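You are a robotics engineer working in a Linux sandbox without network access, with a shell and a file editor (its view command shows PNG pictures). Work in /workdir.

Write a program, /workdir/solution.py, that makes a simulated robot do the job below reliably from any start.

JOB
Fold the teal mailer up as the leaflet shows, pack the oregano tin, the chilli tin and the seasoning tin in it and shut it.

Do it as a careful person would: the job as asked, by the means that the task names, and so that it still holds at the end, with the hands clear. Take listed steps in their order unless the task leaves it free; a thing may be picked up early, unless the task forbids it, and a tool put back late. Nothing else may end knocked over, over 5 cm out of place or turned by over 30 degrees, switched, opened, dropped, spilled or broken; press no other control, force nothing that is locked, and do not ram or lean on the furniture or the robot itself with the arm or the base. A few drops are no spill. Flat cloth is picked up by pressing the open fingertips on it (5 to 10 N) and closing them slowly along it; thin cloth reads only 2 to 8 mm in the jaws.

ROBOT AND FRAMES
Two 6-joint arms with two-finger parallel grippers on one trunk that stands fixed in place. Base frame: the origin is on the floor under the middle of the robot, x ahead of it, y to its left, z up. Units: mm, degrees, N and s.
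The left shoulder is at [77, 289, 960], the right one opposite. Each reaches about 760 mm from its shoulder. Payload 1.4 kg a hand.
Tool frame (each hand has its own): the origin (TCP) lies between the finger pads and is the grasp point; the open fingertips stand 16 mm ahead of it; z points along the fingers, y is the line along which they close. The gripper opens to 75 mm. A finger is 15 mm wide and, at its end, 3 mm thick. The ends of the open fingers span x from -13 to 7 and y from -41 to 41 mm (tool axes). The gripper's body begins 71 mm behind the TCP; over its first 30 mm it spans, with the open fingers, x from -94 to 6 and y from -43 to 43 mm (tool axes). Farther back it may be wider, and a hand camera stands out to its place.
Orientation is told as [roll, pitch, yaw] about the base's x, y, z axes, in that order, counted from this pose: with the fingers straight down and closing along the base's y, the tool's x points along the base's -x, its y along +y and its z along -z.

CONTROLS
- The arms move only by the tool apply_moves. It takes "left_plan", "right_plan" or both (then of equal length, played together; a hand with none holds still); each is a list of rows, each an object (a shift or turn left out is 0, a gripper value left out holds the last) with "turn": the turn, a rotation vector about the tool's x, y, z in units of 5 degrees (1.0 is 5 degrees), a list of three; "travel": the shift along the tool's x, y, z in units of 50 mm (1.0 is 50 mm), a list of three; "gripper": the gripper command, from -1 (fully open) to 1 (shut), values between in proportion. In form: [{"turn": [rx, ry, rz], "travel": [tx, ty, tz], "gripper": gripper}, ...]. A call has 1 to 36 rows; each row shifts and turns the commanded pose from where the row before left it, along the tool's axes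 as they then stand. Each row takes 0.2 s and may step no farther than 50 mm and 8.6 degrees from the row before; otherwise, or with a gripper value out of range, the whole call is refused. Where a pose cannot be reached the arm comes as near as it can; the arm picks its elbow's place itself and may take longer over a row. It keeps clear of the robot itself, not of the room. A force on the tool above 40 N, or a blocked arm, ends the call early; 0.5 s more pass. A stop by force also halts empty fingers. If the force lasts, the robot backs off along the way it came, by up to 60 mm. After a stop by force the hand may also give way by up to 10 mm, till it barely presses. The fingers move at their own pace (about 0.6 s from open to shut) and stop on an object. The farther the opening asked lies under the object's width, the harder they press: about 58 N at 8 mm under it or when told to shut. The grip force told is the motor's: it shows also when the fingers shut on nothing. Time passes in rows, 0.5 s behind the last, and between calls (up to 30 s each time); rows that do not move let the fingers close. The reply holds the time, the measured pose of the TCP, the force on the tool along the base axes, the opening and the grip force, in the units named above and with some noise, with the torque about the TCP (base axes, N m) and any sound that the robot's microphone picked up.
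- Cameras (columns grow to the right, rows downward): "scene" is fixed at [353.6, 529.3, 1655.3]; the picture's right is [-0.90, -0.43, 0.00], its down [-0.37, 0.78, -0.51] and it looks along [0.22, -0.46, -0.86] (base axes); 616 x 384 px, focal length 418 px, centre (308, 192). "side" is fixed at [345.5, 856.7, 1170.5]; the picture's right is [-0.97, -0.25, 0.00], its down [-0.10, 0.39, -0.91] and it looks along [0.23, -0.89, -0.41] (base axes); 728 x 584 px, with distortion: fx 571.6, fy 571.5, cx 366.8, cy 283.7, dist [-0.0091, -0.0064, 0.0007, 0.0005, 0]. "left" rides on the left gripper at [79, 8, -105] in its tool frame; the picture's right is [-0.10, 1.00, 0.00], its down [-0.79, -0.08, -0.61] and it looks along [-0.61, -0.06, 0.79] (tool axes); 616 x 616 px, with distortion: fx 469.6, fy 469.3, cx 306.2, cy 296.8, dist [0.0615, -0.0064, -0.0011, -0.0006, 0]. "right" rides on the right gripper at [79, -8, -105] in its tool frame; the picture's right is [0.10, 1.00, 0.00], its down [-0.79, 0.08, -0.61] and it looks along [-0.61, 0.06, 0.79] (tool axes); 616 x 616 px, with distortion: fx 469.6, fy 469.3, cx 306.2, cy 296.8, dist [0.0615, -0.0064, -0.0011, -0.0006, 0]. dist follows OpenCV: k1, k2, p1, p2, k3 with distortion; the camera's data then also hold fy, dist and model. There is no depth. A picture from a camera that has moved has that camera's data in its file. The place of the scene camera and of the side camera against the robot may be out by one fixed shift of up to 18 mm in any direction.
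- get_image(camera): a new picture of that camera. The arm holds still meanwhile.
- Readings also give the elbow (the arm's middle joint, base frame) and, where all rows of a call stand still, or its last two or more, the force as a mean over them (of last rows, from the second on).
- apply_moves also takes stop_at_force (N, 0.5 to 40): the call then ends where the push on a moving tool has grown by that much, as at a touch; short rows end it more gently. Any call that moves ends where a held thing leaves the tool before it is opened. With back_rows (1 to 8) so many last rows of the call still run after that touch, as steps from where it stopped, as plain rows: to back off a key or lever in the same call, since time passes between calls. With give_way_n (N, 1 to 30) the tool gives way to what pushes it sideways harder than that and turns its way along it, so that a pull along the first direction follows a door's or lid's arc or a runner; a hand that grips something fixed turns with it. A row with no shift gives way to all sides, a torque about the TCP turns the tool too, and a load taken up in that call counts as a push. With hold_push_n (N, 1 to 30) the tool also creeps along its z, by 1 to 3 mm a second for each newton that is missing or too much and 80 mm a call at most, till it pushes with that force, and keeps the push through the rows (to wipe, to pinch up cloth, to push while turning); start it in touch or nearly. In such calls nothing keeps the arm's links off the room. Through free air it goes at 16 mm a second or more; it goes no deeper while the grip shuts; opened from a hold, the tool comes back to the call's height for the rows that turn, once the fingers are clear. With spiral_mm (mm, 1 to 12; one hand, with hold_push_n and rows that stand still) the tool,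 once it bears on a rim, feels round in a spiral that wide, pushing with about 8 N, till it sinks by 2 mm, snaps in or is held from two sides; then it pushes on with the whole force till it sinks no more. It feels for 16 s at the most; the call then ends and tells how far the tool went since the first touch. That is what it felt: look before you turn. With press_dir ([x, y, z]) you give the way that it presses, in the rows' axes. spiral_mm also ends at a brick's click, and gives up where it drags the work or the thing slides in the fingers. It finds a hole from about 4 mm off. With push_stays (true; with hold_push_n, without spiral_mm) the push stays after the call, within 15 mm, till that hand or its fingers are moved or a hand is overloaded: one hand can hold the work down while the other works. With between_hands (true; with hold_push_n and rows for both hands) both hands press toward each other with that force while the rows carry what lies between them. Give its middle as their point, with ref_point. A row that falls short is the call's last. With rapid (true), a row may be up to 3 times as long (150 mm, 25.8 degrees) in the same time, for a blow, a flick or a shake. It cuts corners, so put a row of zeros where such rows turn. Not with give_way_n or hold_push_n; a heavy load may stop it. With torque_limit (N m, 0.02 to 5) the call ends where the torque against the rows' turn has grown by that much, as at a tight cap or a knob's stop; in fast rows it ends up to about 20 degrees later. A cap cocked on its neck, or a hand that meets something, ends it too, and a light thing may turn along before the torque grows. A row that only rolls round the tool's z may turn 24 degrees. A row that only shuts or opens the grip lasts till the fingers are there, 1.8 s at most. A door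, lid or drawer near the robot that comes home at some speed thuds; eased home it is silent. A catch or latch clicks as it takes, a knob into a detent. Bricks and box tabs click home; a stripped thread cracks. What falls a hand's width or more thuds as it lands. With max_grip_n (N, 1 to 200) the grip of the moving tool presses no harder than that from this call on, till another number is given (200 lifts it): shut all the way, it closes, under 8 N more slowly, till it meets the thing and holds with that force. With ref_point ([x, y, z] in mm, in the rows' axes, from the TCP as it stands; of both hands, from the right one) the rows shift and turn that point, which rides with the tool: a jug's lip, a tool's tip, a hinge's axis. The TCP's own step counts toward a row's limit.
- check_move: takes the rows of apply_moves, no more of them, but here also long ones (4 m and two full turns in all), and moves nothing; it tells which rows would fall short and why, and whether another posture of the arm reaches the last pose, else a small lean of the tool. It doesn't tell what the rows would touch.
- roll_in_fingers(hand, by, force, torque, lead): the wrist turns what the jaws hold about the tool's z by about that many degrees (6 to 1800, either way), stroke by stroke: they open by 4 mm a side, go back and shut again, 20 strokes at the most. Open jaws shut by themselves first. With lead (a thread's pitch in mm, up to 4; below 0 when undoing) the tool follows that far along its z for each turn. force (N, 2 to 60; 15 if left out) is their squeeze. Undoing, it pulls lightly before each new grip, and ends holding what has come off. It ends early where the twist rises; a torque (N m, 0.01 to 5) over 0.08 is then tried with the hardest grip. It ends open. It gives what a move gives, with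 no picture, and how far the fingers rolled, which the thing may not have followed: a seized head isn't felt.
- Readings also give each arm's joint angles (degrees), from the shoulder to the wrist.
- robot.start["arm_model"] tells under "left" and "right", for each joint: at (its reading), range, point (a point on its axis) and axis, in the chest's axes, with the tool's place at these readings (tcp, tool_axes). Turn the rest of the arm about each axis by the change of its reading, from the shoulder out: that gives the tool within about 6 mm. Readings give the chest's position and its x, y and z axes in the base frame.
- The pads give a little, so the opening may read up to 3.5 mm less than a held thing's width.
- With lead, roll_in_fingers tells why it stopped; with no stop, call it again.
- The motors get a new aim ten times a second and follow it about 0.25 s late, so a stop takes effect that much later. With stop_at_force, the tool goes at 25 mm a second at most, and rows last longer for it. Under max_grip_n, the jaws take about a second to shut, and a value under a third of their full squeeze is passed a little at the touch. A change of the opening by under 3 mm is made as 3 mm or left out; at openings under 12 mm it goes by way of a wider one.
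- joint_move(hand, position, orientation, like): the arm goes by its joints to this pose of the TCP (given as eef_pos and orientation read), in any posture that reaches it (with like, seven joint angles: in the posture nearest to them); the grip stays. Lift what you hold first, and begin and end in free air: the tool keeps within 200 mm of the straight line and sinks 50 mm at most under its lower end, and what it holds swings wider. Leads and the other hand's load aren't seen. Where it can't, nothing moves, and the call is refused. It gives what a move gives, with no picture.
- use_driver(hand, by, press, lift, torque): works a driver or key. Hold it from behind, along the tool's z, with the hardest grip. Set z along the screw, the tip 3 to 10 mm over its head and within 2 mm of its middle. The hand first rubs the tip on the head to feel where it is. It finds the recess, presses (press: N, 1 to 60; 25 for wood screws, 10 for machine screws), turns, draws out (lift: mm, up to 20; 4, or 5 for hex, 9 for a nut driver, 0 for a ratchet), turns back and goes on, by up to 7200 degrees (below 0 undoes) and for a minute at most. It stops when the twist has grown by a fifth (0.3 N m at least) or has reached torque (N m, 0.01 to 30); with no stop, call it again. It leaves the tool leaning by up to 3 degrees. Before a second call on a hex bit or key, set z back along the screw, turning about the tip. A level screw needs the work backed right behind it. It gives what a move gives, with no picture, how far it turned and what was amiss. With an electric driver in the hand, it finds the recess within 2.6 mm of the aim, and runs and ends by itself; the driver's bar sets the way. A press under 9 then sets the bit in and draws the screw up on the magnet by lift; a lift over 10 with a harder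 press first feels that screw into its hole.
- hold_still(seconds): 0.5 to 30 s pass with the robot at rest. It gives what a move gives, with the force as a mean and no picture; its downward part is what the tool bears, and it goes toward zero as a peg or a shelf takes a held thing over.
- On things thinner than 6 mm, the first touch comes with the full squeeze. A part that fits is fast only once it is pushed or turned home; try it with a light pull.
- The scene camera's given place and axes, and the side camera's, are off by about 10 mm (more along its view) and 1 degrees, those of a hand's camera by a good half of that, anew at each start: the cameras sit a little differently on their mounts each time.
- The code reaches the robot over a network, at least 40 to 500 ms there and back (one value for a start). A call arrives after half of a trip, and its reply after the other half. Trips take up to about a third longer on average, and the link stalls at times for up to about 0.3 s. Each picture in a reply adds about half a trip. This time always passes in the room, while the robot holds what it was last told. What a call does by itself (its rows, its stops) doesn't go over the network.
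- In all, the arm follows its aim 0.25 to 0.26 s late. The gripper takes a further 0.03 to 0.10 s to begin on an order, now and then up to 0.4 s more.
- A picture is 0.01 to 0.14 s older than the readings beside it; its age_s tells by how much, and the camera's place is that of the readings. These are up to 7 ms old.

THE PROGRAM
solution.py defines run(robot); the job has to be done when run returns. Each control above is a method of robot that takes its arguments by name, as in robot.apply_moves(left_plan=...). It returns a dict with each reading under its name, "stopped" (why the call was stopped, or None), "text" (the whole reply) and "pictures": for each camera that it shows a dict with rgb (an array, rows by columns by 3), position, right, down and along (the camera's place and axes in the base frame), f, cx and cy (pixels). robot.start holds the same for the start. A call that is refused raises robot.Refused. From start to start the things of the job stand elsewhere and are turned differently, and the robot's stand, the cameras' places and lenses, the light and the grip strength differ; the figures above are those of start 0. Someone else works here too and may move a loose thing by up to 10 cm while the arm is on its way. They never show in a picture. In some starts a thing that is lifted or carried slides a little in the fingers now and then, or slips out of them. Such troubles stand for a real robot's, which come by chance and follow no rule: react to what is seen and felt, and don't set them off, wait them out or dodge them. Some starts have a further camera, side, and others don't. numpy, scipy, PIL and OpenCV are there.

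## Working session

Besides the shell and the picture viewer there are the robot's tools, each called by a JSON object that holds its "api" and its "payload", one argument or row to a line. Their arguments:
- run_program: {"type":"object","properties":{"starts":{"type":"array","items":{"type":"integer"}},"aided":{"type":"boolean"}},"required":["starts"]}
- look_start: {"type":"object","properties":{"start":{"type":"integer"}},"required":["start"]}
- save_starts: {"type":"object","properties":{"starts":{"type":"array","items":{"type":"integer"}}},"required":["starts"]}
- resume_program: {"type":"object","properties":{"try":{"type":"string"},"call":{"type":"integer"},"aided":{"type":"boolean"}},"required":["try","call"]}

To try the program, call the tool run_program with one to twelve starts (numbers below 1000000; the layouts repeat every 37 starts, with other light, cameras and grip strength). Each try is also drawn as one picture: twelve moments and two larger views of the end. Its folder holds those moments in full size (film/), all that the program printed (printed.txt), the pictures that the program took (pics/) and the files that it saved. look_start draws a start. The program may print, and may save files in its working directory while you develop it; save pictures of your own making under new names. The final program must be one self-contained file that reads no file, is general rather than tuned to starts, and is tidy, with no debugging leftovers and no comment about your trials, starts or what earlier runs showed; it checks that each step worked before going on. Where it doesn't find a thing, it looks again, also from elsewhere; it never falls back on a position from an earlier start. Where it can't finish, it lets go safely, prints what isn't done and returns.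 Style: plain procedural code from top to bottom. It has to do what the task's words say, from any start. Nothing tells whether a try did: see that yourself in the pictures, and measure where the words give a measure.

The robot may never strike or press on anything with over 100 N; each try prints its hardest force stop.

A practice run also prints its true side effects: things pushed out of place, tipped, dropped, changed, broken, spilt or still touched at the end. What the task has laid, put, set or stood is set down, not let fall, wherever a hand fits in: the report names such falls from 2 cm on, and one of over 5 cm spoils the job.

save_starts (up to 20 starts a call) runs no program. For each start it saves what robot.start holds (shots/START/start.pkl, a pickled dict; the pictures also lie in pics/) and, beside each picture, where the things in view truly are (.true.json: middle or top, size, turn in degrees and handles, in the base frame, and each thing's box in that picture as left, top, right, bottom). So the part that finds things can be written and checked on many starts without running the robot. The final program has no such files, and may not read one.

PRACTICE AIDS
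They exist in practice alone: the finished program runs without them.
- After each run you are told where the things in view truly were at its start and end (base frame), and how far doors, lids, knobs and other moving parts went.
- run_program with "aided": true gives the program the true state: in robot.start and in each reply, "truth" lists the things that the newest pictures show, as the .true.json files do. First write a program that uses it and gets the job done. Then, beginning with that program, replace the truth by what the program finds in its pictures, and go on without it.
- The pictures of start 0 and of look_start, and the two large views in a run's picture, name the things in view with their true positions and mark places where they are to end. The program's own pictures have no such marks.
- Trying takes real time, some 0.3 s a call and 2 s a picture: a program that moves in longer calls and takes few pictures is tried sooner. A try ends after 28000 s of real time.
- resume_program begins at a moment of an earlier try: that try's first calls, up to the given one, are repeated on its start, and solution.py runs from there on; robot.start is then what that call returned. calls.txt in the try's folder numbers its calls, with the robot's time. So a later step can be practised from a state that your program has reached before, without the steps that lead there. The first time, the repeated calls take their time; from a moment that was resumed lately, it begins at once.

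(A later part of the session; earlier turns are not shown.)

```bash
cd /workdir && ls && wc -l src/*.py exp/*.py && cat exp/e8.py
```

```text
__pycache__
an
exp
pics
runs
shots
solution.py
src
start0
tools
view
  170 src/a_base.py
  250 src/b_vision.py
  265 src/c_motion.py
   69 src/x_debug.py
    9 exp/dbg.py
   27 exp/e1.py
   47 exp/e2.py
   23 exp/e3.py
   16 exp/e4.py
   24 exp/e5.py
   18 exp/e6.py
   14 exp/e7.py
   18 exp/e8.py
   58 exp/lib0.py
   52 exp/lib1.py
  235 exp/vis.py
 1295 total


def run(robot):
    load_state(robot, '/workdir/runs/011_start12/state_cal.pkl', 57); regauge()
    slide('left', A(390, 110, -30), tool_axes(lean(Y, 0), -X)); look(['left'], slack=(15, 6)); hover('left', (-120, 150, 100), tool_axes(-Z, -X)); look(['left'])
    hold('right', -30, -20, tool_axes(lean(A(-.1, 1, 0), 33), A(.3, -1, 0)), 12); save_state('held')
    n = unit([-.33, .945, 0]); t = np.cross(Z, n); e = A(-104, 223.1, 0)
    for name, a, grip, down, f in (('shut12', 12, SHUT, 1.5, 4), ('shut0', 0, SHUT, 1.5, 4), ('shut-15', -15, SHUT, 1.5, 4), ('shut25', 25, SHUT, 1.5, 4), ('pad6', 6, OPEN, 1.5, 4), ('pad15', 15, OPEN, 1.5, 4), ('pad30', 30, OPEN, 1.5, 4), ('pad15 light', 15, OPEN, 1.5, 2)):
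        R = tool_axes(lean(-n, a), t)
        at = TIP if grip == SHUT else TIP + A(0, 38.5 * np.sign(R[:, 1] @ n), 0)
        LOG('---', name); DBG['at'] = at
        hover('left', e + 8 * n + 60 * Z, R, grip, at); look(['left'])
        sweep({'left': [step_to(e + 8 * n + 8 * Z, R, at=at), step_to(e + 8 * n, R, rows=3, at=at, force=-down * Z),
                        step_to(e + 2 * n, R, rows=6, at=at, force=-down * Z - f * n)]})
        for z, d in ((0, 0), (10, 0), (22, 1)):
            sweep({'left': [step_to(e + (2 - d) * n + z * Z, R, rows=3, at=at, force=-f * n)]})
            if z: show('left')
        sweep({'left': [step_to(e + 2 * n + 3 * Z, R, rows=3, at=at, force=-f * n), step_to(e + 12 * n + 6 * Z, R, rows=3, at=at), step_to(e + 12 * n + 60 * Z, R, at=at)]})
```

```bash
cd /workdir && cat src/a_base.py src/c_motion.py
```

```text
"""Folds a roll-end mailer from its flat blank, packs three tins into it and shuts it.

Lengths are in mm and angles in degrees.  The mailer's frame has its origin on the table under the middle of the
floor, X to the right side wall and Y to the lid.
"""
import cv2
import numpy as np
from scipy.ndimage import map_coordinates
from scipy.optimize import least_squares

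HANDS = ('left', 'right')
SIDE = {'left': 1, 'right': -1}
OTHER = {'left': 'right', 'right': 'left'}
OPEN, SHUT = -1., 1.
S = {}


class GiveUp(Exception):
    """A step did not work and cannot be repeated."""


# ---------------------------------------------------------------- geometry

def A(*values):
    return np.array(values, float)


X, Y, Z = np.eye(3)


def unit(v):
    return np.array(v, float) / np.linalg.norm(v)


def sin(angle):
    return np.sin(np.radians(angle))


def cos(angle):
    return np.cos(np.radians(angle))


def atan(y, x):
    return np.degrees(np.arctan2(y, x))


def wrap(angle):
    return (angle + 180) % 360 - 180


def turn(vector):
    """The rotation matrix of a rotation vector."""
    return cv2.Rodrigues(np.radians(np.array(vector, float)))[0]


def turn_of(R):
    """The rotation vector of a rotation matrix."""
    axis = A(R[2, 1] - R[1, 2], R[0, 2] - R[2, 0], R[1, 0] - R[0, 1]) / 2
    size = np.linalg.norm(axis)
    return axis / max(size, 1e-12) * atan(size, (np.trace(R) - 1) / 2)


def Rx(angle):
    return turn([angle, 0, 0])


def Ry(angle):
    return turn([0, angle, 0])


def Rz(angle):
    return turn([0, 0, angle])


def tool_axes(fingers, camera):
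    """The tool's axes with the fingers pointing one way and the camera as far as can be toward another."""
    z = unit(fingers)
    x = unit(camera - z * (camera @ z))
    return np.array([x, np.cross(z, x), z]).T


def lean(toward, angle):
    """Straight down, tipped by an angle toward a level direction."""
    return -Z * cos(angle) + unit(toward) * sin(angle)


# ---------------------------------------------------------------- the arms

JOINT_RANGE = np.array([[-148, 173], [-88, 118], [2, 175], [-88, 88], [2, 178], [-118, 118]], float)
FLANGE = np.array([[0., 0, 1], [0, 1, 0], [-1, 0, 0]])
WRIST_TO_TCP = A(44, 0, 166.3)
TIP = A(.5, 0, 16)
STIFFNESS = A(80, 80, 80, 12, 15, 15)
MASSES = A(1.4, 1., .45, .4, .7)
# What may be off in an arm: its joints' zeros, gains and sag, its foot's shift and tilt, its camera's shift and tilt.
ERROR_MEAN = np.r_[np.zeros(12), 0, .04, .08, .5, .5, .1, np.zeros(12)]
ERROR_SIZE = np.r_[.4, .6, .6, 3, 2, 2, [.012] * 6, .01, .05, .1, .4, .6, .2, 25, 25, 15, .6, .8, 4, 9, 7, 9, .7, .7, .7]


def shoulder(hand):
    return A(60, 300 * SIDE[hand], 960)


def forward(hand, q):
    """The TCP's pose at these joint angles, and a point and the axis of each joint."""
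    s = SIDE[hand]
    R = Rz(-s * q[0])
    points = [shoulder(hand), shoulder(hand) + 20 * R[:, 0]]
    for angle, link in ((q[1], (0, 0, 264)), (q[2] - 90, (245, 0, 60)), (q[3], (74, 0, 0))):
        R = R @ Ry(angle)
        points.append(points[-1] + R @ link)
    T = R @ Rz(s * (q[4] - 90)) @ Rx(-s * q[5]) @ FLANGE
    axes = [-s * Z, R[:, 1], R[:, 1], R[:, 1], s * R[:, 2], -s * T[:, 2]]
    return points[-1] + T @ WRIST_TO_TCP, T, np.array(points + points[-1:]), np.array(axes)


def inverse(hand, p, R):
    """The joint angles of a TCP pose, and how far they stay from the arm's limits."""
    s = SIDE[hand]
    w = p - R @ WRIST_TO_TCP - shoulder(hand)
    pan = atan(w[1], w[0])
    M = Rz(-pan) @ R @ FLANGE.T
    yaw, pitch = np.degrees(np.arcsin(np.clip(M[1, 0], -1, 1))), atan(-M[2, 0], M[0, 0])
    N = Rz(-yaw) @ Ry(-pitch) @ M
    out, up = np.hypot(w[0], w[1]) - 20 - 74 * cos(pitch), w[2] + 74 * sin(pitch)
    upper, fore, span = 264., np.hypot(245, 60), np.hypot(out, up)
    acos = lambda c: np.degrees(np.arccos(np.clip(c, -1, 1)))
    lift = atan(out, up) - acos((upper ** 2 + span ** 2 - fore ** 2) / (2 * upper * span))
    elbow = acos((span ** 2 - upper ** 2 - fore ** 2) / (2 * upper * fore)) + atan(60, 245)
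    q = A(-s * pan, lift, elbow, pitch - lift - elbow + 90, 90 + s * yaw, -s * atan(N[2, 1], N[1, 1]))
    return q, min((q - JOINT_RANGE[:, 0]).min(), (JOINT_RANGE[:, 1] - q).min(), (upper + fore - span) / 2)


def posture(hand, p, R):
    """The joint angles of a TCP pose and the torques that gravity puts on the joints there."""
    q = inverse(hand, p, R)[0]
    _, T, points, axes = forward(hand, q)
    centres = np.array([(points[1] + points[2]) / 2, (points[2] + points[3]) / 2, points[3], points[4], points[4] + T @ (5, 0, 60)])
    moments = [MASSES[k:] @ (centres[k:] - point) for k, point in zip((0, 0, 1, 2, 4, 4), points)]
    return q, np.cross(axes, moments)[:, 2] * 9.81e-3


def erring_pose(hand, q, torques, error):
    """Where an arm with these errors truly holds its TCP."""
    p, R = forward(hand, q + error[:6] + error[6:12] * (q - (30, 30, 100, 30, 90, 0)) - error[12:18] * torques)[:2]
    tilt = turn(error[21:24])
    return shoulder(hand) + error[18:21] + tilt @ (p - shoulder(hand)), tilt @ R


def true_pose(hand, p, R):
    """Where the TCP truly is when it reads p and R."""
    q, torques = posture(hand, p, R)
    p0, R0 = forward(hand, q)[:2]
    p1, R1 = erring_pose(hand, q, torques, S['error'][hand])
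    return p + p1 - p0, R1 @ R0.T @ R


def reading_for(hand, p, R):
    """What the TCP has to read in order to be at p and R."""
    aim, axes = p, R
    for _ in range(3):
        got, got_axes = true_pose(hand, aim, axes)
        aim, axes = aim + p - got, R @ got_axes.T @ axes
    return aim, axes


def reading(hand, reply=None):
    reply = reply or S['reply']
    roll, pitch, yaw = reply[hand + '_orientation']
    return A(*reply[hand + '_eef_pos']), Rz(yaw) @ Ry(pitch) @ Rx(roll) @ np.diag([-1., 1, -1])


# ---------------------------------------------------------------- moving

# Points of a hand, in the tool's frame: camera, gripper body and wrist.
HAND_POINTS = np.array([[104, -20, -105], [104, 20, -105], [79, 0, -85], [79, 0, -125], [-94, -45, -62], [-94, 45, -62],
                        [6, -58, -71], [6, 58, -71], [-80, 0, -170], [-8, 0, -170], [-44, 40, -170], [-44, -40, -170]], float)


def mailer_frame(place=None):
    x, y, yaw = S['place'] if place is None else place
    return A(x, y, TABLE), Rz(yaw)


def in_room(point, axes, at=TIP, place=None):
    """The TCP pose that puts the tool's point 'at' on a point of the mailer's frame."""
    origin, F = mailer_frame(place)
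    return origin + F @ (np.array(point, float) - axes @ at), F @ axes


def tip_now(hand, at=TIP):
    """Where a point of the tool is now, and the tool's axes, in the mailer's frame."""
    origin, F = mailer_frame()
    p, R = true_pose(hand, *reading(hand))
    return F.T @ (p + R @ at - origin), F.T @ R


def margin(hand, p, R):
    """How much room a TCP pose leaves to the arm's limits, the robot's body and the table; below 0 it is not to be had."""
    points = p + HAND_POINTS @ R.T
    body = np.maximum(points[:, 0] - 168, 800 - points[:, 2]).min()
    return min(inverse(hand, p, R)[1], body / 2, (points[:, 2].min() - TABLE - 5) * 2)


def move(plans, step=25., swing=6., **options):
    """Plays lists of (position, axes, grip[, rows]) in the room's frame, one list a hand, all in step."""
    rows, aims = {h: [] for h in plans}, {h: [] for h in plans}
    last = {h: S['aim'][h] for h in plans}
    for k in range(max(map(len, plans.values()))):
        goals = {h: plan[min(k, len(plan) - 1)] for h, plan in plans.items()}
        ends = {h: reading_for(h, *goal[:2]) for h, goal in goals.items()}
        count = max(max(np.linalg.norm(ends[h][0] - last[h][0]) / step, np.linalg.norm(turn_of(last[h][1].T @ ends[h][1])) / swing,
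                        *goals[h][3:], 1) for h in plans)
        count = int(np.ceil(count - 1e-6))
        for h in plans:
            p, R = last[h]
            shift, spin = (ends[h][0] - p) / count, turn_of(R.T @ ends[h][1]) / count
            for _ in range(count):
                rows[h].append({'travel': (R.T @ shift / 50).tolist(), 'turn': (spin / 5).tolist()})
                if goals[h][2] is not None:
                    rows[h][-1]['gripper'] = float(goals[h][2])
                p, R = p + shift, R @ turn(spin)
                aims[h].append((p, R))
            last[h] = ends[h]
    total = len(rows[next(iter(plans))])
    size = int(np.ceil(total / np.ceil(total / 36)))
    for first in range(0, total, size):
        reply = S['reply'] = S['robot'].apply_moves(**{h + '_plan': rows[h][first:first + size] for h in plans}, **options)
        S['heard'] += reply['text']
        short = [h for h in plans if reply['stopped'] or h + ' hand out of reach' in reply['text']]
        for h in plans:
            S['aim'][h] = reading(h) if h in short else aims[h][min(first + size, total) - 1]
        if short:
            return False
    return True


def bearing(hand, p, R, force, at=TIP):
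    """The pose to aim at so that the soft joints, held up at p and R, push with a force at a point of the tool."""
    q = inverse(hand, p, R)[0]
    p0, R0, points, axes = forward(hand, q)
    p1, R1 = forward(hand, q + np.degrees(np.cross(axes, (p0 + R0 @ at - points) / 1000) @ force / STIFFNESS))[:2]
    return p + p1 - p0, R1 @ R0.T @ R


def step_to(point, axes, grip=None, rows=1, force=(0, 0, 0), at=TIP):
    """A waypoint in the mailer's frame: where the tool's point 'at' goes, and the force it is to push with there."""
    return {'point': np.array(point, float), 'axes': axes, 'grip': grip, 'rows': rows, 'force': np.array(force, float), 'at': at}


def sweep(plans, **options):
    """Moves the hands through their waypoints, in step."""
    F = mailer_frame()[1]
    return move({h: [(*bearing(h, *in_room(w['point'], w['axes'], w['at']), F @ w['force'], w['at']), w['grip'], w['rows'])
                     for w in plan] for h, plan in plans.items()}, **options)


def hover(hand, point, axes, grip=SHUT, at=TIP):
    return fly(hand, *in_room(point, axes, at), grip)


def by_joints(hand, start, end, count=6):
    """Poses on the way from one pose to another with the tip on a straight line and the wrist's joints turning evenly."""
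    (p0, R0), (p1, R1) = start, end
    q0, q1 = inverse(hand, p0, R0)[0], inverse(hand, p1, R1)[0]
    return [(p0 + (p1 - p0) * k / count, forward(hand, q0 + (q1 - q0) * k / count)[1]) for k in range(1, count)] + [end]


def fly(hand, p, R, grip=None):
    """Goes straight to a pose through free air, once more from where the hand reads if it did not get there."""
    for _ in range(3):
        start = true_pose(hand, *S['aim'][hand])
        count = int(max(np.linalg.norm(p - start[0]) / 40, np.linalg.norm(turn_of(start[1].T @ R)) / 7)) + 1
        move({hand: [(*pose, grip) for pose in by_joints(hand, start, (p, R), count)]}, step=48., swing=8.3)
        S['aim'][hand], aim = reading(hand), S['aim'][hand]
        there, axes = true_pose(hand, *reading(hand))
        if np.linalg.norm(there - p) < 6 and np.linalg.norm(turn_of(axes.T @ R)) < 3:
            S['aim'][hand] = aim
            return True
    return False


def park(hand, grip=None):
    """Takes a hand out of the way, to its own side."""
    s = SIDE[hand]
    return fly(hand, A(300, 40 + 440 * s, TABLE + 200), tool_axes(lean(X, 15), -X), grip)


# ---------------------------------------------------------------- looking

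def snap(camera):
    """A new view: the picture, where its camera truly is, and how far that may be off."""
    pic = colours(dict(S['robot'].get_image(camera=camera)['pictures'][camera]))
    if camera not in HANDS:
        return (pic, *S['fixed'].get(camera, (*camera_pose(pic), (15., 1.5))))
    eye, axes = camera_pose(pic)
    pic['mount'] = S['mount'][camera]
    R = axes @ pic['mount'][1].T
    pic['reading'] = eye - R @ pic['mount'][0], R
    return (pic, *mounted(pic, true_pose(camera, *pic['reading']), S['error'][camera]), (1., .25))


def mounted(pic, pose, error):
    """The pose of a hand's camera when the TCP has this pose."""
    p, R = pose
    return p + R @ (pic['mount'][0] + error[24:27]), R @ turn(error[27:30]) @ pic['mount'][1]


def fingertip_pixel(pics, error):
    """Where the end of the shut fingers stands out against the card, or None."""
    u, v = np.int32(pixels(pics[0], tip_in_camera(pics[0], error)))
    finger = np.mean([~pic['card'][v - 25:v + 30, u - 30:u + 31] for pic in pics], 0) > .7
    rows = np.flatnonzero(finger.sum(1) >= 4)
    if len(pics) < 5 or not len(rows) or not 3 < rows[0] < 45:
        return None
    return A(u - 30 + np.nonzero(finger[rows[0] + 1:rows[0] + 5])[1].mean(), v - 25 + rows[0] - .5)


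def tip_in_camera(pic, error):
    eye, axes = mounted(pic, (np.zeros(3), np.eye(3)), error)
    return (A(4.8, 0, 15.5) - eye) @ axes


def solve_arm(hand, shots):
    """The arm's errors that best explain where its camera was found in pictures of the blank, and what is left over."""
    pics = [pic for pic, _ in shots]
    postures = [posture(hand, *pic['reading']) for pic in pics]
    weights = [np.linalg.inv(np.linalg.cholesky(fit['cov'][3:, 3:] + np.diag([.5] * 3 + [.1] * 3) ** 2)) for _, fit in shots]
    tip = fingertip_pixel(pics, S['error'][hand])

    def residuals(error):
        parts = []
        for (pic, fit), (q, torques), weight in zip(shots, postures, weights):
            eye, axes = mounted(pic, erring_pose(hand, q, torques, error), error)
            parts.append(weight @ np.r_[fit['cameras'][0][0] - eye, turn_of(fit['cameras'][0][1] @ axes.T)])
        if tip is not None:
            parts.append(pixels(pics[0], tip_in_camera(pics[0], error)) - tip)
        return np.r_[np.concatenate(parts), (error - ERROR_MEAN) / ERROR_SIZE]

    result = least_squares(residuals, S['error'][hand], x_scale=ERROR_SIZE, loss='soft_l1', f_scale=2., max_nfev=8)
    return result.x, np.sqrt((result.fun[:6 * len(shots)].reshape(-1, 6) ** 2).mean(1))


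def camera_from_blank(view, spread):
    """Fits a camera's pose to the flat blank at its known place; None if the picture does not bear that out."""
    pic, eye, axes, _ = view
    best = fit_mailer([(pic, eye, axes, spread)], S['place'], {}, slack=(.01, .01), reaches=(30, 20, 12, 7, 4, 3))
    if best['good'] < .75 * best['seen']:
        _, x, y, yaw = match_blank([view], S['place'][:2], 70, S['place'][2] + np.arange(-10, 11, 2), 4.)
        back = Rz(S['place'][2] - yaw)
        moved = (pic, mailer_frame()[0] + back @ (eye - A(x, y, TABLE)), back @ axes, spread)
        best = max(best, fit_mailer([moved], S['place'], {}, slack=(.01, .01), reaches=(20, 12, 7, 4, 3, 3)), key=lambda f: f['score'])
    return best if best['good'] > max(60, .7 * best['seen']) else None


def calibration_poses(hand, count):
    """Poses over the blank, as unlike each other as the arm allows, from which the camera sees much of its rim."""
    random = np.random.default_rng(0)
    origin, F = mailer_frame()
    toward = unit((origin - shoulder(hand)) * (1, 1, 0))
    pool = []
    for _ in range(2500):
        p = origin + A(*random.uniform(-170, 170, 2), random.uniform(65, 170))
        R = tool_axes(lean(Rz(random.uniform(-180, 180)) @ X, random.uniform(0, 45)), Rz(random.uniform(-110, 110)) @ -toward)
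        eye, sight = p + R @ (79, 0, -105), R @ (-.45, 0, .89)
        spot = F.T @ (eye + sight * (TABLE - eye[2]) / min(sight[2], -.01) - origin)
        points = p + HAND_POINTS @ R.T
        if sight[2] < -.6 and abs(spot[0]) < 150 and -70 < spot[1] < 200 and points[:, 0].max() < origin[0] + 190 \
                and points[:, 2].min() > TABLE + 60 and margin(hand, p, R) > 12:
            pool.append((p, R, inverse(hand, p, R)[0] * (2, 2, 1.5, 1, 1.3, .7)))
    if len(pool) < count:
        raise GiveUp('the %s hand cannot look at the blank' % hand)
    chosen = [max(pool, key=lambda c: c[0][2] - 150 * (c[1] @ (-.45, 0, .89))[2])]
    while len(chosen) < count:
        chosen.append(max(pool, key=lambda c: min(np.linalg.norm(c[2] - d[2]) for d in chosen)))
    tour = [chosen.pop(0)]
    while chosen:
        tour.append(chosen.pop(int(np.argmin([np.linalg.norm(c[2] - tour[-1][2]) for c in chosen]))))
    return [pose[:2] for pose in tour]


def calibrate(hand, count=12):
    """Learns how the arm and its camera are off by looking at the flat blank from many sides."""
    shots = []
    for pose in calibration_poses(hand, count):
        fly(hand, *pose, SHUT)
        view = snap(hand)
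        fit = camera_from_blank(view, (25., 5.) if len(shots) < 3 else (12., 4.))
        if fit:
            shots.append((view[0], fit))
            S['error'][hand], misfit = solve_arm(hand, shots)
            LOG('cal', hand, fit['good'], fit['seen'], misfit.round(1))
        else:
            LOG('cal', hand, 'no fit')
    return len(shots) >= .7 * count and (misfit > 2.5).sum() <= 1


def begin(robot):
    S.clear()
    S.update(robot=robot, reply=robot.start, heard='', fixed={}, angles={}, error={h: ERROR_MEAN.copy() for h in HANDS},
             aim={h: reading(h, robot.start) for h in HANDS}, mount={})
    for hand in HANDS:
        if hand in robot.start.get('pictures', {}):
            (p, R), (eye, axes) = reading(hand), camera_pose(robot.start['pictures'][hand])
            S['mount'][hand] = R.T @ (eye - p), R.T @ axes


def look(cameras, free={}, slack=(8., 3.)):
    """Takes new pictures and corrects the mailer's place and the free creases by them."""
    views = [snap(camera) for camera in cameras]
    fit = fit_mailer(views, S['place'], S['angles'], free, slack)
    SEEN(views, fit)
    if fit['good'] > max(25, .5 * fit['seen']):
        S['place'], S['angles'] = fit['place'], fit['angles']
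        return fit
    return None


def hold(hand, x, y, axes, force=12):
    """Presses the mailer on the table with the shut fingertips."""
    hover(hand, (x, y, 50), axes)
    sweep({hand: [step_to((x, y, 9), axes), step_to((x, y, 2), axes, rows=2), step_to((x, y, 2), axes, rows=4, force=-force * Z)]})


def slide(hand, goal, axes, spot=(0, 0)):
    """Drags the mailer to a new place under the open fingertips."""
    start = S['place']
    change = np.r_[goal[:2] - start[:2], wrap(goal[2] - start[2])]
    count = int(max(np.linalg.norm(change[:2]) / 12, abs(change[2]) / 4)) + 1
    hover(hand, (*spot, 50), axes, OPEN)
    sweep({hand: [step_to((*spot, 9), axes), step_to((*spot, 2), axes, rows=2), step_to((*spot, 2), axes, rows=3, force=-6 * Z)]})
    drag = 2 * unit(A(*change[:2], 0) + 1e-6 * X) * min(1, np.linalg.norm(change[:2]) / 20) - 6 * Z
    move({hand: [(*bearing(hand, *in_room((*spot, 2), axes, place=start + change * k / count), drag), None) for k in range(1, count + 1)]})
    S['place'] = start + change
    sweep({hand: [step_to((*spot, 6), axes, rows=3), step_to((*spot, 90), axes)]})
```

```bash
cd /workdir && cat src/b_vision.py src/x_debug.py
```

```text
# ---------------------------------------------------------------- the mailer and how it is seen

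CARD = 2.9
TABLE = 740.

def mirrored(half):
    return half + [(-x, y) for x, y in reversed(half)]

# name: (parent, a point of the crease, crease axis, outline), in the flat blank's own frame
PANELS = {
    'floor': (None, (0, 0), (1, 0), [(98.3, -59), (98.3, 59), (-98.3, 59), (-98.3, -59)]),
    'front': ('floor', (0, -59), (-1, 0), mirrored([(4, -111.8), (8, -114.5), (11, -122), (95.6, -122), (95.6, -59)])),
    'back': ('floor', (0, 59), (1, 0), mirrored([(95.6, 59), (95.6, 122)])),
    'lid': ('back', (0, 122), (1, 0), mirrored([(87, 122), (87, 236.2)])),
    'tuck': ('lid', (0, 236.2), (1, 0), mirrored([(82, 236.2), (82, 272), (79.5, 282), (72, 289.5), (62, 292)])),
}
for _side, _s in (('R', 1), ('L', -1)):
    for _name, _parent, _x, _outline in (
            ('front ear', 'front', 95, [(95, -120), (125, -118), (150, -104), (150, -64), (148, -62), (95, -62)]),
            ('back ear', 'back', 95, [(95, 62), (148, 62), (150, 64), (150, 104), (125, 118), (95, 120)]),
            ('outer', 'floor', 98.3, [(98.3, -60.5), (161.4, -60.5), (161.4, 60.5), (98.3, 60.5)]),
            ('top', 'outer ' + _side, 161.4, [(161.4, -56.5), (168, -56.5), (168, 56.5), (161.4, 56.5)]),
            ('inner', 'top ' + _side, 168, [(168, -56.3), (229.5, -53.5), (229.5, 53.5), (168, 56.3)]),
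            ('wing', 'lid', 87, [(87, 124), (100, 127.5), (110, 133), (120, 142), (130, 155), (140.5, 173),
                                 (140.5, 210.5), (87, 229)])):
        PANELS[_name + ' ' + _side] = (_parent, (_s * _x, 0), (0, -_s), [(_s * x, y) for x, y in _outline][::_s])
SLOTS = [[(x - 2.2, y - 12), (x - 2.2, y + 12), (x + 2.2, y + 12), (x + 2.2, y - 12)]
         for x in (-91.7, 91.7) for y in (-31, 31)]


def edge_samples(name, spacing=5.):
    """Points along a panel's rim, their outward normals, and whether the rim is cut there or a crease."""
    creases = [(A(*v[1]), A(*v[2])) for k, v in PANELS.items() if v[0] and name in (k, v[0])]
    others = [np.float32(v[3]) for k, v in PANELS.items() if k == PANELS[name][0] or v[0] == name]
    points, normals, cut = [], [], []
    for loop in [PANELS[name][3]] + (SLOTS if name == 'floor' else []):
        for a, b in zip(np.array(loop, float), np.roll(np.array(loop, float), -1, 0)):
            count = max(1, int(np.linalg.norm(b - a) / spacing))
            normal = unit([b[1] - a[1], a[0] - b[0]])
            for k in range(count):
                p = a + (b - a) * (k + .5) / count
                points.append([*p, 0])
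                normals.append([*normal, 0])
                cut.append(all(cv2.pointPolygonTest(o, tuple(p + .4 * normal), False) < 0 for o in others))
    return np.array(points), np.array(normals), np.array(cut)


EDGES = {name: edge_samples(name) for name in PANELS}


def panel_poses(angles):
    """Each panel's turn and shift, from its middle plane in the flat blank to the mailer's frame."""
    poses = {}
    for name, (parent, point, axis, _) in PANELS.items():
        if parent is None:
            poses[name] = (np.eye(3), A(0, 0, CARD / 2))
        else:
            R, t = poses[parent]
            fold = turn(A(*axis, 0) * angles.get(name, 0.))
            poses[name] = (R @ fold, t + R @ (A(*point, 0) - fold @ A(*point, 0)))
    return poses


def pixels(pic, P):
    """Pixels of points given in the camera's axes."""
    z = np.maximum(P[..., 2], 1.)
    x, y = P[..., 0] / z, P[..., 1] / z
    k1, k2, p1, p2, k3 = pic.get('dist', np.zeros(5))
    r2 = np.minimum(x * x + y * y, 2.)
    d = 1 + r2 * (k1 + r2 * (k2 + r2 * k3))
    u = x * d + 2 * p1 * x * y + p2 * (r2 + 2 * x * x)
    v = y * d + 2 * p2 * x * y + p1 * (r2 + 2 * y * y)
    return np.stack([pic['f'] * u + pic['cx'], pic.get('fy', pic['f']) * v + pic['cy']], -1)


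def rays(pic, uv):
    """Directions of pixels in the camera's axes."""
    K = np.array([[pic['f'], 0, pic['cx']], [0, pic.get('fy', pic['f']), pic['cy']], [0, 0, 1]])
    xy = cv2.undistortPoints(np.array(uv, float).reshape(-1, 1, 2), K, np.array(pic.get('dist', np.zeros(5)), float))
    return np.c_[xy.reshape(-1, 2), np.ones(len(xy))]


def camera_pose(pic):
    u, _, v = np.linalg.svd(np.array([pic['right'], pic['down'], pic['along']], float).T)
    return A(*pic['position']), u @ v


def colours(pic):
    """Adds to a picture how teal each pixel is, and masks of the card and of the robot's dark parts."""
    if 'teal' not in pic:
        rgb = cv2.GaussianBlur(np.array(pic['rgb'], np.float32), (0, 0), .7)
        r, g, b = rgb[..., 0], rgb[..., 1], rgb[..., 2]
        pic['teal'] = np.minimum(g, b * 1.15) - r
        pic['light'] = g
        pic['card'] = (pic['teal'] > .27 * g + 3) & (b < 1.45 * g)
        grey = (rgb.max(2) - rgb.min(2) < .3 * g + 8) & ~pic['card']
        dark = grey & (g < .6 * np.percentile(g, 85))
        pic['robot'] = cv2.morphologyEx(dark.astype(np.uint8), cv2.MORPH_OPEN, np.ones((7, 7), np.uint8))
    return pic


def first_hit(poses, eye, points):
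    """For the rays from the eye through the points: how far along (1 is the point) they first meet card, and which panel."""
    best, which = np.full(len(points), np.inf), np.full(len(points), -1)
    for index, (name, (R, t)) in enumerate(poses.items()):
        e, d = (eye - t) @ R, (points - eye) @ R
        s = (np.sign(e[2]) * CARD / 2 - e[2]) / np.where(abs(d[:, 2]) < 1e-9, 1e-9, d[:, 2])
        x, y = e[0] + s * d[:, 0], e[1] + s * d[:, 1]
        inside = np.zeros(len(points), bool)
        outline = PANELS[name][3]
        for (x0, y0), (x1, y1) in zip(outline, outline[1:] + outline[:1]):
            if y0 != y1:
                inside ^= ((y0 > y) != (y1 > y)) & (x < x0 + (y - y0) * (x1 - x0) / (y1 - y0))
        hit = inside & (s > 0) & (s < best)
        best[hit], which[hit] = s[hit], index
    return best, which


def visible_edges(pic, eye, axes, angles):
    """Rim points of the faces that the camera sees, and where they and their outward normals fall in the picture."""
    poses = panel_poses(angles)
    local, index, world, out, cut, facing = [], [], [], [], [], []
    for k, (name, (R, t)) in enumerate(poses.items()):
        p, n, c = EDGES[name]
        side = np.sign((eye - t) @ R[:, 2])
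        p = p + A(0, 0, side * CARD / 2)
        w = p @ R.T + t
        local.append(p), index.append(np.full(len(p), k)), world.append(w), out.append(n @ R.T), cut.append(c)
        facing.append(abs((eye - w) @ R[:, 2]) / np.linalg.norm(eye - w, axis=1))
    local, index, world, out, cut, facing = map(np.concatenate, (local, index, world, out, cut, facing))
    along = np.cross(out, np.array([R[:, 2] for R, _ in poses.values()])[index])
    C = (world - eye) @ axes
    uv = pixels(pic, C)
    tangent = pixels(pic, C + along @ axes) - uv
    normal = tangent[:, ::-1] * (1, -1) / np.maximum(np.linalg.norm(tangent, axis=1, keepdims=True), 1e-6)
    normal *= np.sign(((pixels(pic, C + out @ axes) - uv) * normal).sum(1))[:, None]
    h, w = pic['rgb'].shape[:2]
    keep = (C[:, 2] > 30) & (facing > .12) & (uv > 4).all(1) & (uv < (w - 5, h - 5)).all(1)
    keep &= (abs(C[:, :2]) < 1.1 * C[:, 2:]).all(1) & (np.linalg.norm(tangent, axis=1) > .2 * pic['f'] / C[:, 2])
    local, index, world, out, cut, uv, normal, C = (a[keep] for a in (local, index, world, out, cut, uv, normal, C))
    shift = (np.c_[normal, np.zeros(len(uv))] * C[:, 2:] / pic['f']) @ axes.T
    seen = (first_hit(poses, eye, world - 1.5 * shift)[1] == index) & (first_hit(poses, eye, world + 3 * shift)[0] > .97)
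    behind = first_hit(poses, eye, world + (3 + 1.2 * CARD * pic['f'] / C[:, 2:]) * shift)[1] >= 0
    rim = ((eye - world) * out).sum(1) / np.linalg.norm(eye - world, axis=1) * CARD * pic['f'] / C[:, 2]
    use = seen & np.where(cut, ~behind | (rim > 1.), ~behind & (rim < 0))
    return {'local': local[use], 'index': index[use], 'uv': uv[use], 'normal': normal[use]}


def find_edges(pic, edges, reach):
    """For each rim point, how far along its normal the teal ends in the picture, and whether that was seen."""
    s = np.arange(-reach - 3, reach + 3.1, .5)
    at = edges['uv'][:, None] + s[None, :, None] * edges['normal'][:, None]
    take = lambda key, order: map_coordinates(pic[key], [at[..., 1], at[..., 0]], order=order, mode='nearest')
    teal, light, robot = take('teal', 1), take('light', 1), take('robot', 0)
    drop = teal[:, 4:-8] - teal[:, 8:-4]
    inner, level = teal[:, 1:-11], light[:, 1:-11]
    outer = np.minimum(teal[:, 9:-3], teal[:, 11:-1])
    good = (inner > .22 * level + 2) & (outer < .6 * inner) & (robot[:, 12:] == 0) & (robot[:, :-12] == 0) & (robot[:, 9:-3] == 0)
    score = np.where(good, np.minimum(drop / np.maximum(inner, 1), .6) + .001 * drop, 0) * np.exp(-.5 * (s[6:-6] / reach) ** 2)
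    k = score.argmax(1)
    rows = np.arange(len(k))
    found = score[rows, k] > .15
    window = np.clip(k[:, None] + 6 + np.arange(-5, 6), 0, len(s) - 1)
    profile = np.clip(teal[rows[:, None], window] / np.maximum(inner[rows, k], 1)[:, None], 0, 1)
    profile = np.minimum.accumulate(profile, axis=1)
    floor = profile[:, -1:]
    width = ((profile - floor) / np.maximum(1 - floor, .2)).sum(1)
    hidden = robot[:, len(s) // 2 - 6:len(s) // 2 + 7].any(1)
    return s[k + 6] + (width - 5.5) * .5, found, hidden


def fit_mailer(views, place, angles, free={}, slack=(8., 3.), reaches=(20, 12, 7, 4, 3)):
    """Fits the mailer's place, its free creases and a small error of each camera to the card's edges in the views.

    A view is a picture with the camera's place, its axes and how far they may be off.  free and slack tell how far
    each crease and the mailer's place and turn may be off.
    """
    names = list(free)
    shared = 3 + len(names)
    sigma = np.r_[slack[0], slack[0], slack[1], [free[n] for n in names], np.repeat([s for v in views for s in v[3]], 3)]

    def folded(x):
        return {**angles, **{n: angles.get(n, 0.) + d for n, d in zip(names, x[3:])}}

    def camera(x, k):
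        own, F = x[shared + 6 * k:][:6], Rz(place[2] + x[2])
        return F.T @ (views[k][1] + own[:3] - A(*(place[:2] + x[:2]), TABLE)), F.T @ turn(own[3:]) @ views[k][2]

    def project(x, edges):
        poses = list(panel_poses(folded(x)).values())
        turns, shifts = np.array([p[0] for p in poses]), np.array([p[1] for p in poses])
        along = []
        for k, e in enumerate(edges):
            eye, axes = camera(x, k)
            points = np.einsum('nij,nj->ni', turns[e['index']], e['local']) + shifts[e['index']]
            along.append((pixels(views[k][0], (points - eye) @ axes) * e['normal']).sum(1))
        return np.concatenate(along)

    x = np.zeros(len(sigma))
    for reach in reaches:
        edges = [visible_edges(colours(v[0]), *camera(x, k), folded(x)) for k, v in enumerate(views)]
        offset, found, hidden = map(np.concatenate, zip(*[find_edges(v[0], e, reach) for v, e in zip(views, edges)]))
        base = project(x, edges)
        J = np.array([(project(x + .02 * d, edges) - base) / .02 for d in np.eye(len(x))]).T
        step = np.zeros(len(x))
        for scale in (.5, .35, .25, .2, .2):
            weight = found / (1 + ((offset - J @ step) / (scale * reach)) ** 2) ** 2 / (1.5 + .15 * reach) ** 2
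            H = J.T @ (J * weight[:, None]) + np.diag(sigma ** -2.)
            step = np.linalg.solve(H, J.T @ (weight * offset) - x / sigma ** 2)
        x = x + step
    good = found & (abs(offset - J @ step) < 1.5)
    seen = good | ~hidden
    index = np.concatenate([e['index'] for e in edges])
    cov = np.linalg.inv(H)
    doubt = np.sqrt(np.diag(cov))
    return {'place': place + x[:3], 'angles': folded(x), 'cov': cov, 'place doubt': doubt[:3], 'doubt': dict(zip(names, doubt[3:])),
            'cameras': [(v[1] + x[shared + 6 * k:][:3], turn(x[shared + 6 * k + 3:][:3]) @ v[2]) for k, v in enumerate(views)],
            'good': int(good.sum()), 'seen': int(seen.sum()), 'score': good.sum() - .7 * (seen & ~good).sum(),
            'counts': {n: (int(good[index == k].sum()), int(seen[index == k].sum())) for k, n in enumerate(PANELS)}}


def top_view(pic, eye, axes, layer, centre, half, cell, height, fill=0.):
    """A layer of the picture laid out on a level plane: rows run along y, columns along x."""
    steps = np.arange(-half, half + cell / 2, cell)
    x, y = np.meshgrid(centre[0] + steps, centre[1] + steps)
    C = (np.stack([x, y, np.full_like(x, height)], -1) - eye) @ axes
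    uv = np.where((abs(C[..., :2]) < 1.1 * C[..., 2:]).all(-1)[..., None], pixels(pic, C), -9).astype(np.float32)
    return cv2.remap(np.float32(layer), uv[..., 0], uv[..., 1], cv2.INTER_LINEAR, borderValue=fill)


def match_blank(views, centre, reach, yaws, cell=5.):
    """The place and turn at which the flat blank's outline best covers the teal in the views."""
    half = int(320 / cell)
    evidence = 0
    for pic, eye, axes, _ in views:
        rgb = np.float32(colours(pic)['rgb'])
        layer = pic['card'] * 1. - (rgb[..., 0] > rgb[..., 2] * 1.08 + 3) - .15 * (~pic['card'] & (pic['robot'] == 0))
        evidence = evidence + top_view(pic, eye, axes, layer, centre, (half + int(reach / cell)) * cell, cell, TABLE + CARD)
    best = (-np.inf,)
    for yaw in yaws:
        shape = np.zeros((2 * half + 1,) * 2, np.uint8)
        for _, _, _, outline in PANELS.values():
            cv2.fillPoly(shape, [np.int32(np.round((np.array(outline) @ Rz(yaw)[:2, :2].T / cell + half) * 16))], 1, shift=4)
        ring = cv2.dilate(shape, np.ones((11, 11), np.uint8)) - shape
        score = cv2.matchTemplate(evidence, np.float32(shape), cv2.TM_CCORR) - cv2.matchTemplate(np.maximum(evidence, -.3), np.float32(ring), cv2.TM_CCORR)
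        row, col = np.unravel_index(score.argmax(), score.shape)
        best = max(best, (score.max() / shape.sum(), centre[0] + (col - int(reach / cell)) * cell, centre[1] + (row - int(reach / cell)) * cell, yaw))
    return best


import pickle, os, json
np.set_printoptions(precision=1, suppress=True, linewidth=220)
_LOG = open('log.txt', 'w')
DBG = {'n': 0, 'T': {}, 'pic': 0}
def LOG(*a): print(*a, file=_LOG, flush=True)
SHORT = {'front wall': 'front', 'back wall': 'back', 'lid': 'lid', 'tuck flap': 'tuck'}
for _w, _c in (('right', 'R'), ('left', 'L')):
    SHORT.update({_w + ' front ear': 'fe' + _c, _w + ' back ear': 'be' + _c, _w + ' outer wall': 'out' + _c, _w + ' wall top': 'top' + _c,
                  _w + ' inner wall': 'in' + _c, _w + ' lid wing': 'w' + _c, _w + ' wing': 'w' + _c})
def truth_line():
    T = DBG['T']; m = T.get('')
    if m is None: return ''
    return 'M%s y%.0f t%.0f ' % (np.int32(m['centre']), m['yaw'], m['tilt']) + ' '.join('%s%s%.0f' % (n, '=' if t['n'] == DBG['n'] else '~', t['now']) for n, t in sorted(T.items()) if 'now' in t and abs(t['now']) > 1.5)
class Spy:
    def __init__(self, robot):
        self.r = robot; self.start = robot.start; self.Refused = robot.Refused; self.note(robot.start)
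    def note(self, r):
        for t in r.get('truth', []):
            n = t['name'].replace('teal mailer', '').strip(); DBG['T'][SHORT.get(n, n)] = dict(t, n=DBG['n'])
    def __getattr__(self, name):
        def call(**k):
            r = getattr(self.r, name)(**k)
            DBG['n'] += 1; self.note(r)
            if name == 'apply_moves':
                for h in HANDS:
                    p, R = S['aim'][h]
                    for row in k.get(h + '_plan', []): p, R = p + R @ A(*row['travel']) * 50, R @ turn(A(*row['turn']) * 5)
                    DBG.setdefault('rec', []).append((DBG['n'], h, h + '_plan' in k, p, R, {a: b for a, b in r.items() if a.startswith(h)}, r['stopped']))
                pickle.dump(DBG['rec'], open('rec.pkl', 'wb'))
            if name == 'apply_moves' and 'place' in S and not DBG.get('quiet'):
                F = mailer_frame()[1]; out = []; old = S['reply']; S['reply'] = r
                for h in HANDS:
                    if h + '_plan' in k: out.append('%s%s F%s w%.0f' % (h[0].upper(), tip_now(h, DBG.get('at', TIP))[0], (F.T @ A(*r[h + '_force'])).round(0), r[h + '_width']))
                S['reply'] = old
                bad = ' '.join(l for l in r['text'].split('\n') if 'reach' in l or 'stopped' in l or 'sound' in l or 'heard' in l or 'click' in l)
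                LOG('#%d t%.0f' % (DBG['n'], r['time']), *out, '|', truth_line(), bad[:200])
            return r
        return call
def overlay(view, fit=None, k=0, text=''):
    pic, eye, axes, _ = view
    im = np.ascontiguousarray(pic['rgb'][:, :, ::-1]).copy()
    place, angles = (fit['place'], fit['angles']) if fit else (S['place'], S['angles'])
    if fit: eye, axes = fit['cameras'][k]
    o, F = mailer_frame(place)
    e = visible_edges(pic, F.T @ (eye - o), F.T @ axes, angles); off, found, hidden = find_edges(pic, e, 3)
    for uv, of, f, hd in zip(e['uv'], off, found, hidden):
        cv2.circle(im, tuple(np.int32(uv * 16)), 22, (0, 255, 0) if f and abs(of) < 1.5 else (255, 128, 0) if hd else (0, 0, 255), -1, cv2.LINE_AA, 4)
    cv2.putText(im, text, (4, im.shape[0] - 8), 0, .55, (0, 0, 0), 3); cv2.putText(im, text, (4, im.shape[0] - 8), 0, .55, (255, 255, 255), 1)
    return im
def save_state(tag):
    pickle.dump({k: v for k, v in S.items() if k not in ('robot', 'reply')}, open('state_%s.pkl' % tag, 'wb')); LOG('STATE', tag, 'call', DBG['n'])
def load_state(robot, path, n=0):
    DBG['n'] = n; begin(Spy(robot)); S.update(pickle.load(open(path, 'rb')))
    if 'pose' in vars(robot): robot.pose = dict(S['aim']); DBG['follow'] = 1
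def show(*cams):
    for c in cams: S['robot'].get_image(camera=c)
    LOG('#%d pic' % DBG['n'], cams, truth_line())
def SEEN(views, fit):
    for k, v in enumerate(views):
        cv2.imwrite('fit_%03d_%d.jpg' % (DBG['n'], k), overlay(v, fit, k, '#%d %d/%d' % (DBG['n'], fit['good'], fit['seen'])))
    o, F = mailer_frame()
    LOG('#%d look %d/%d moved' % (DBG['n'], fit['good'], fit['seen']), np.r_[(F.T @ A(*(fit['place'] - S['place'])[:2], 0))[:2], fit['place'][2] - S['place'][2]], 'sd', fit['place doubt'],
        ' '.join('%s=%.0f(%.1f)' % (n, fit['angles'][n], d) for n, d in fit['doubt'].items()), '|', truth_line())
def regauge():
    shift = np.mean([S['error'][h][18:20] for h in HANDS], 0)
    for h in HANDS: S['error'][h][18:20] -= shift
    S['place'][:2] -= shift
```

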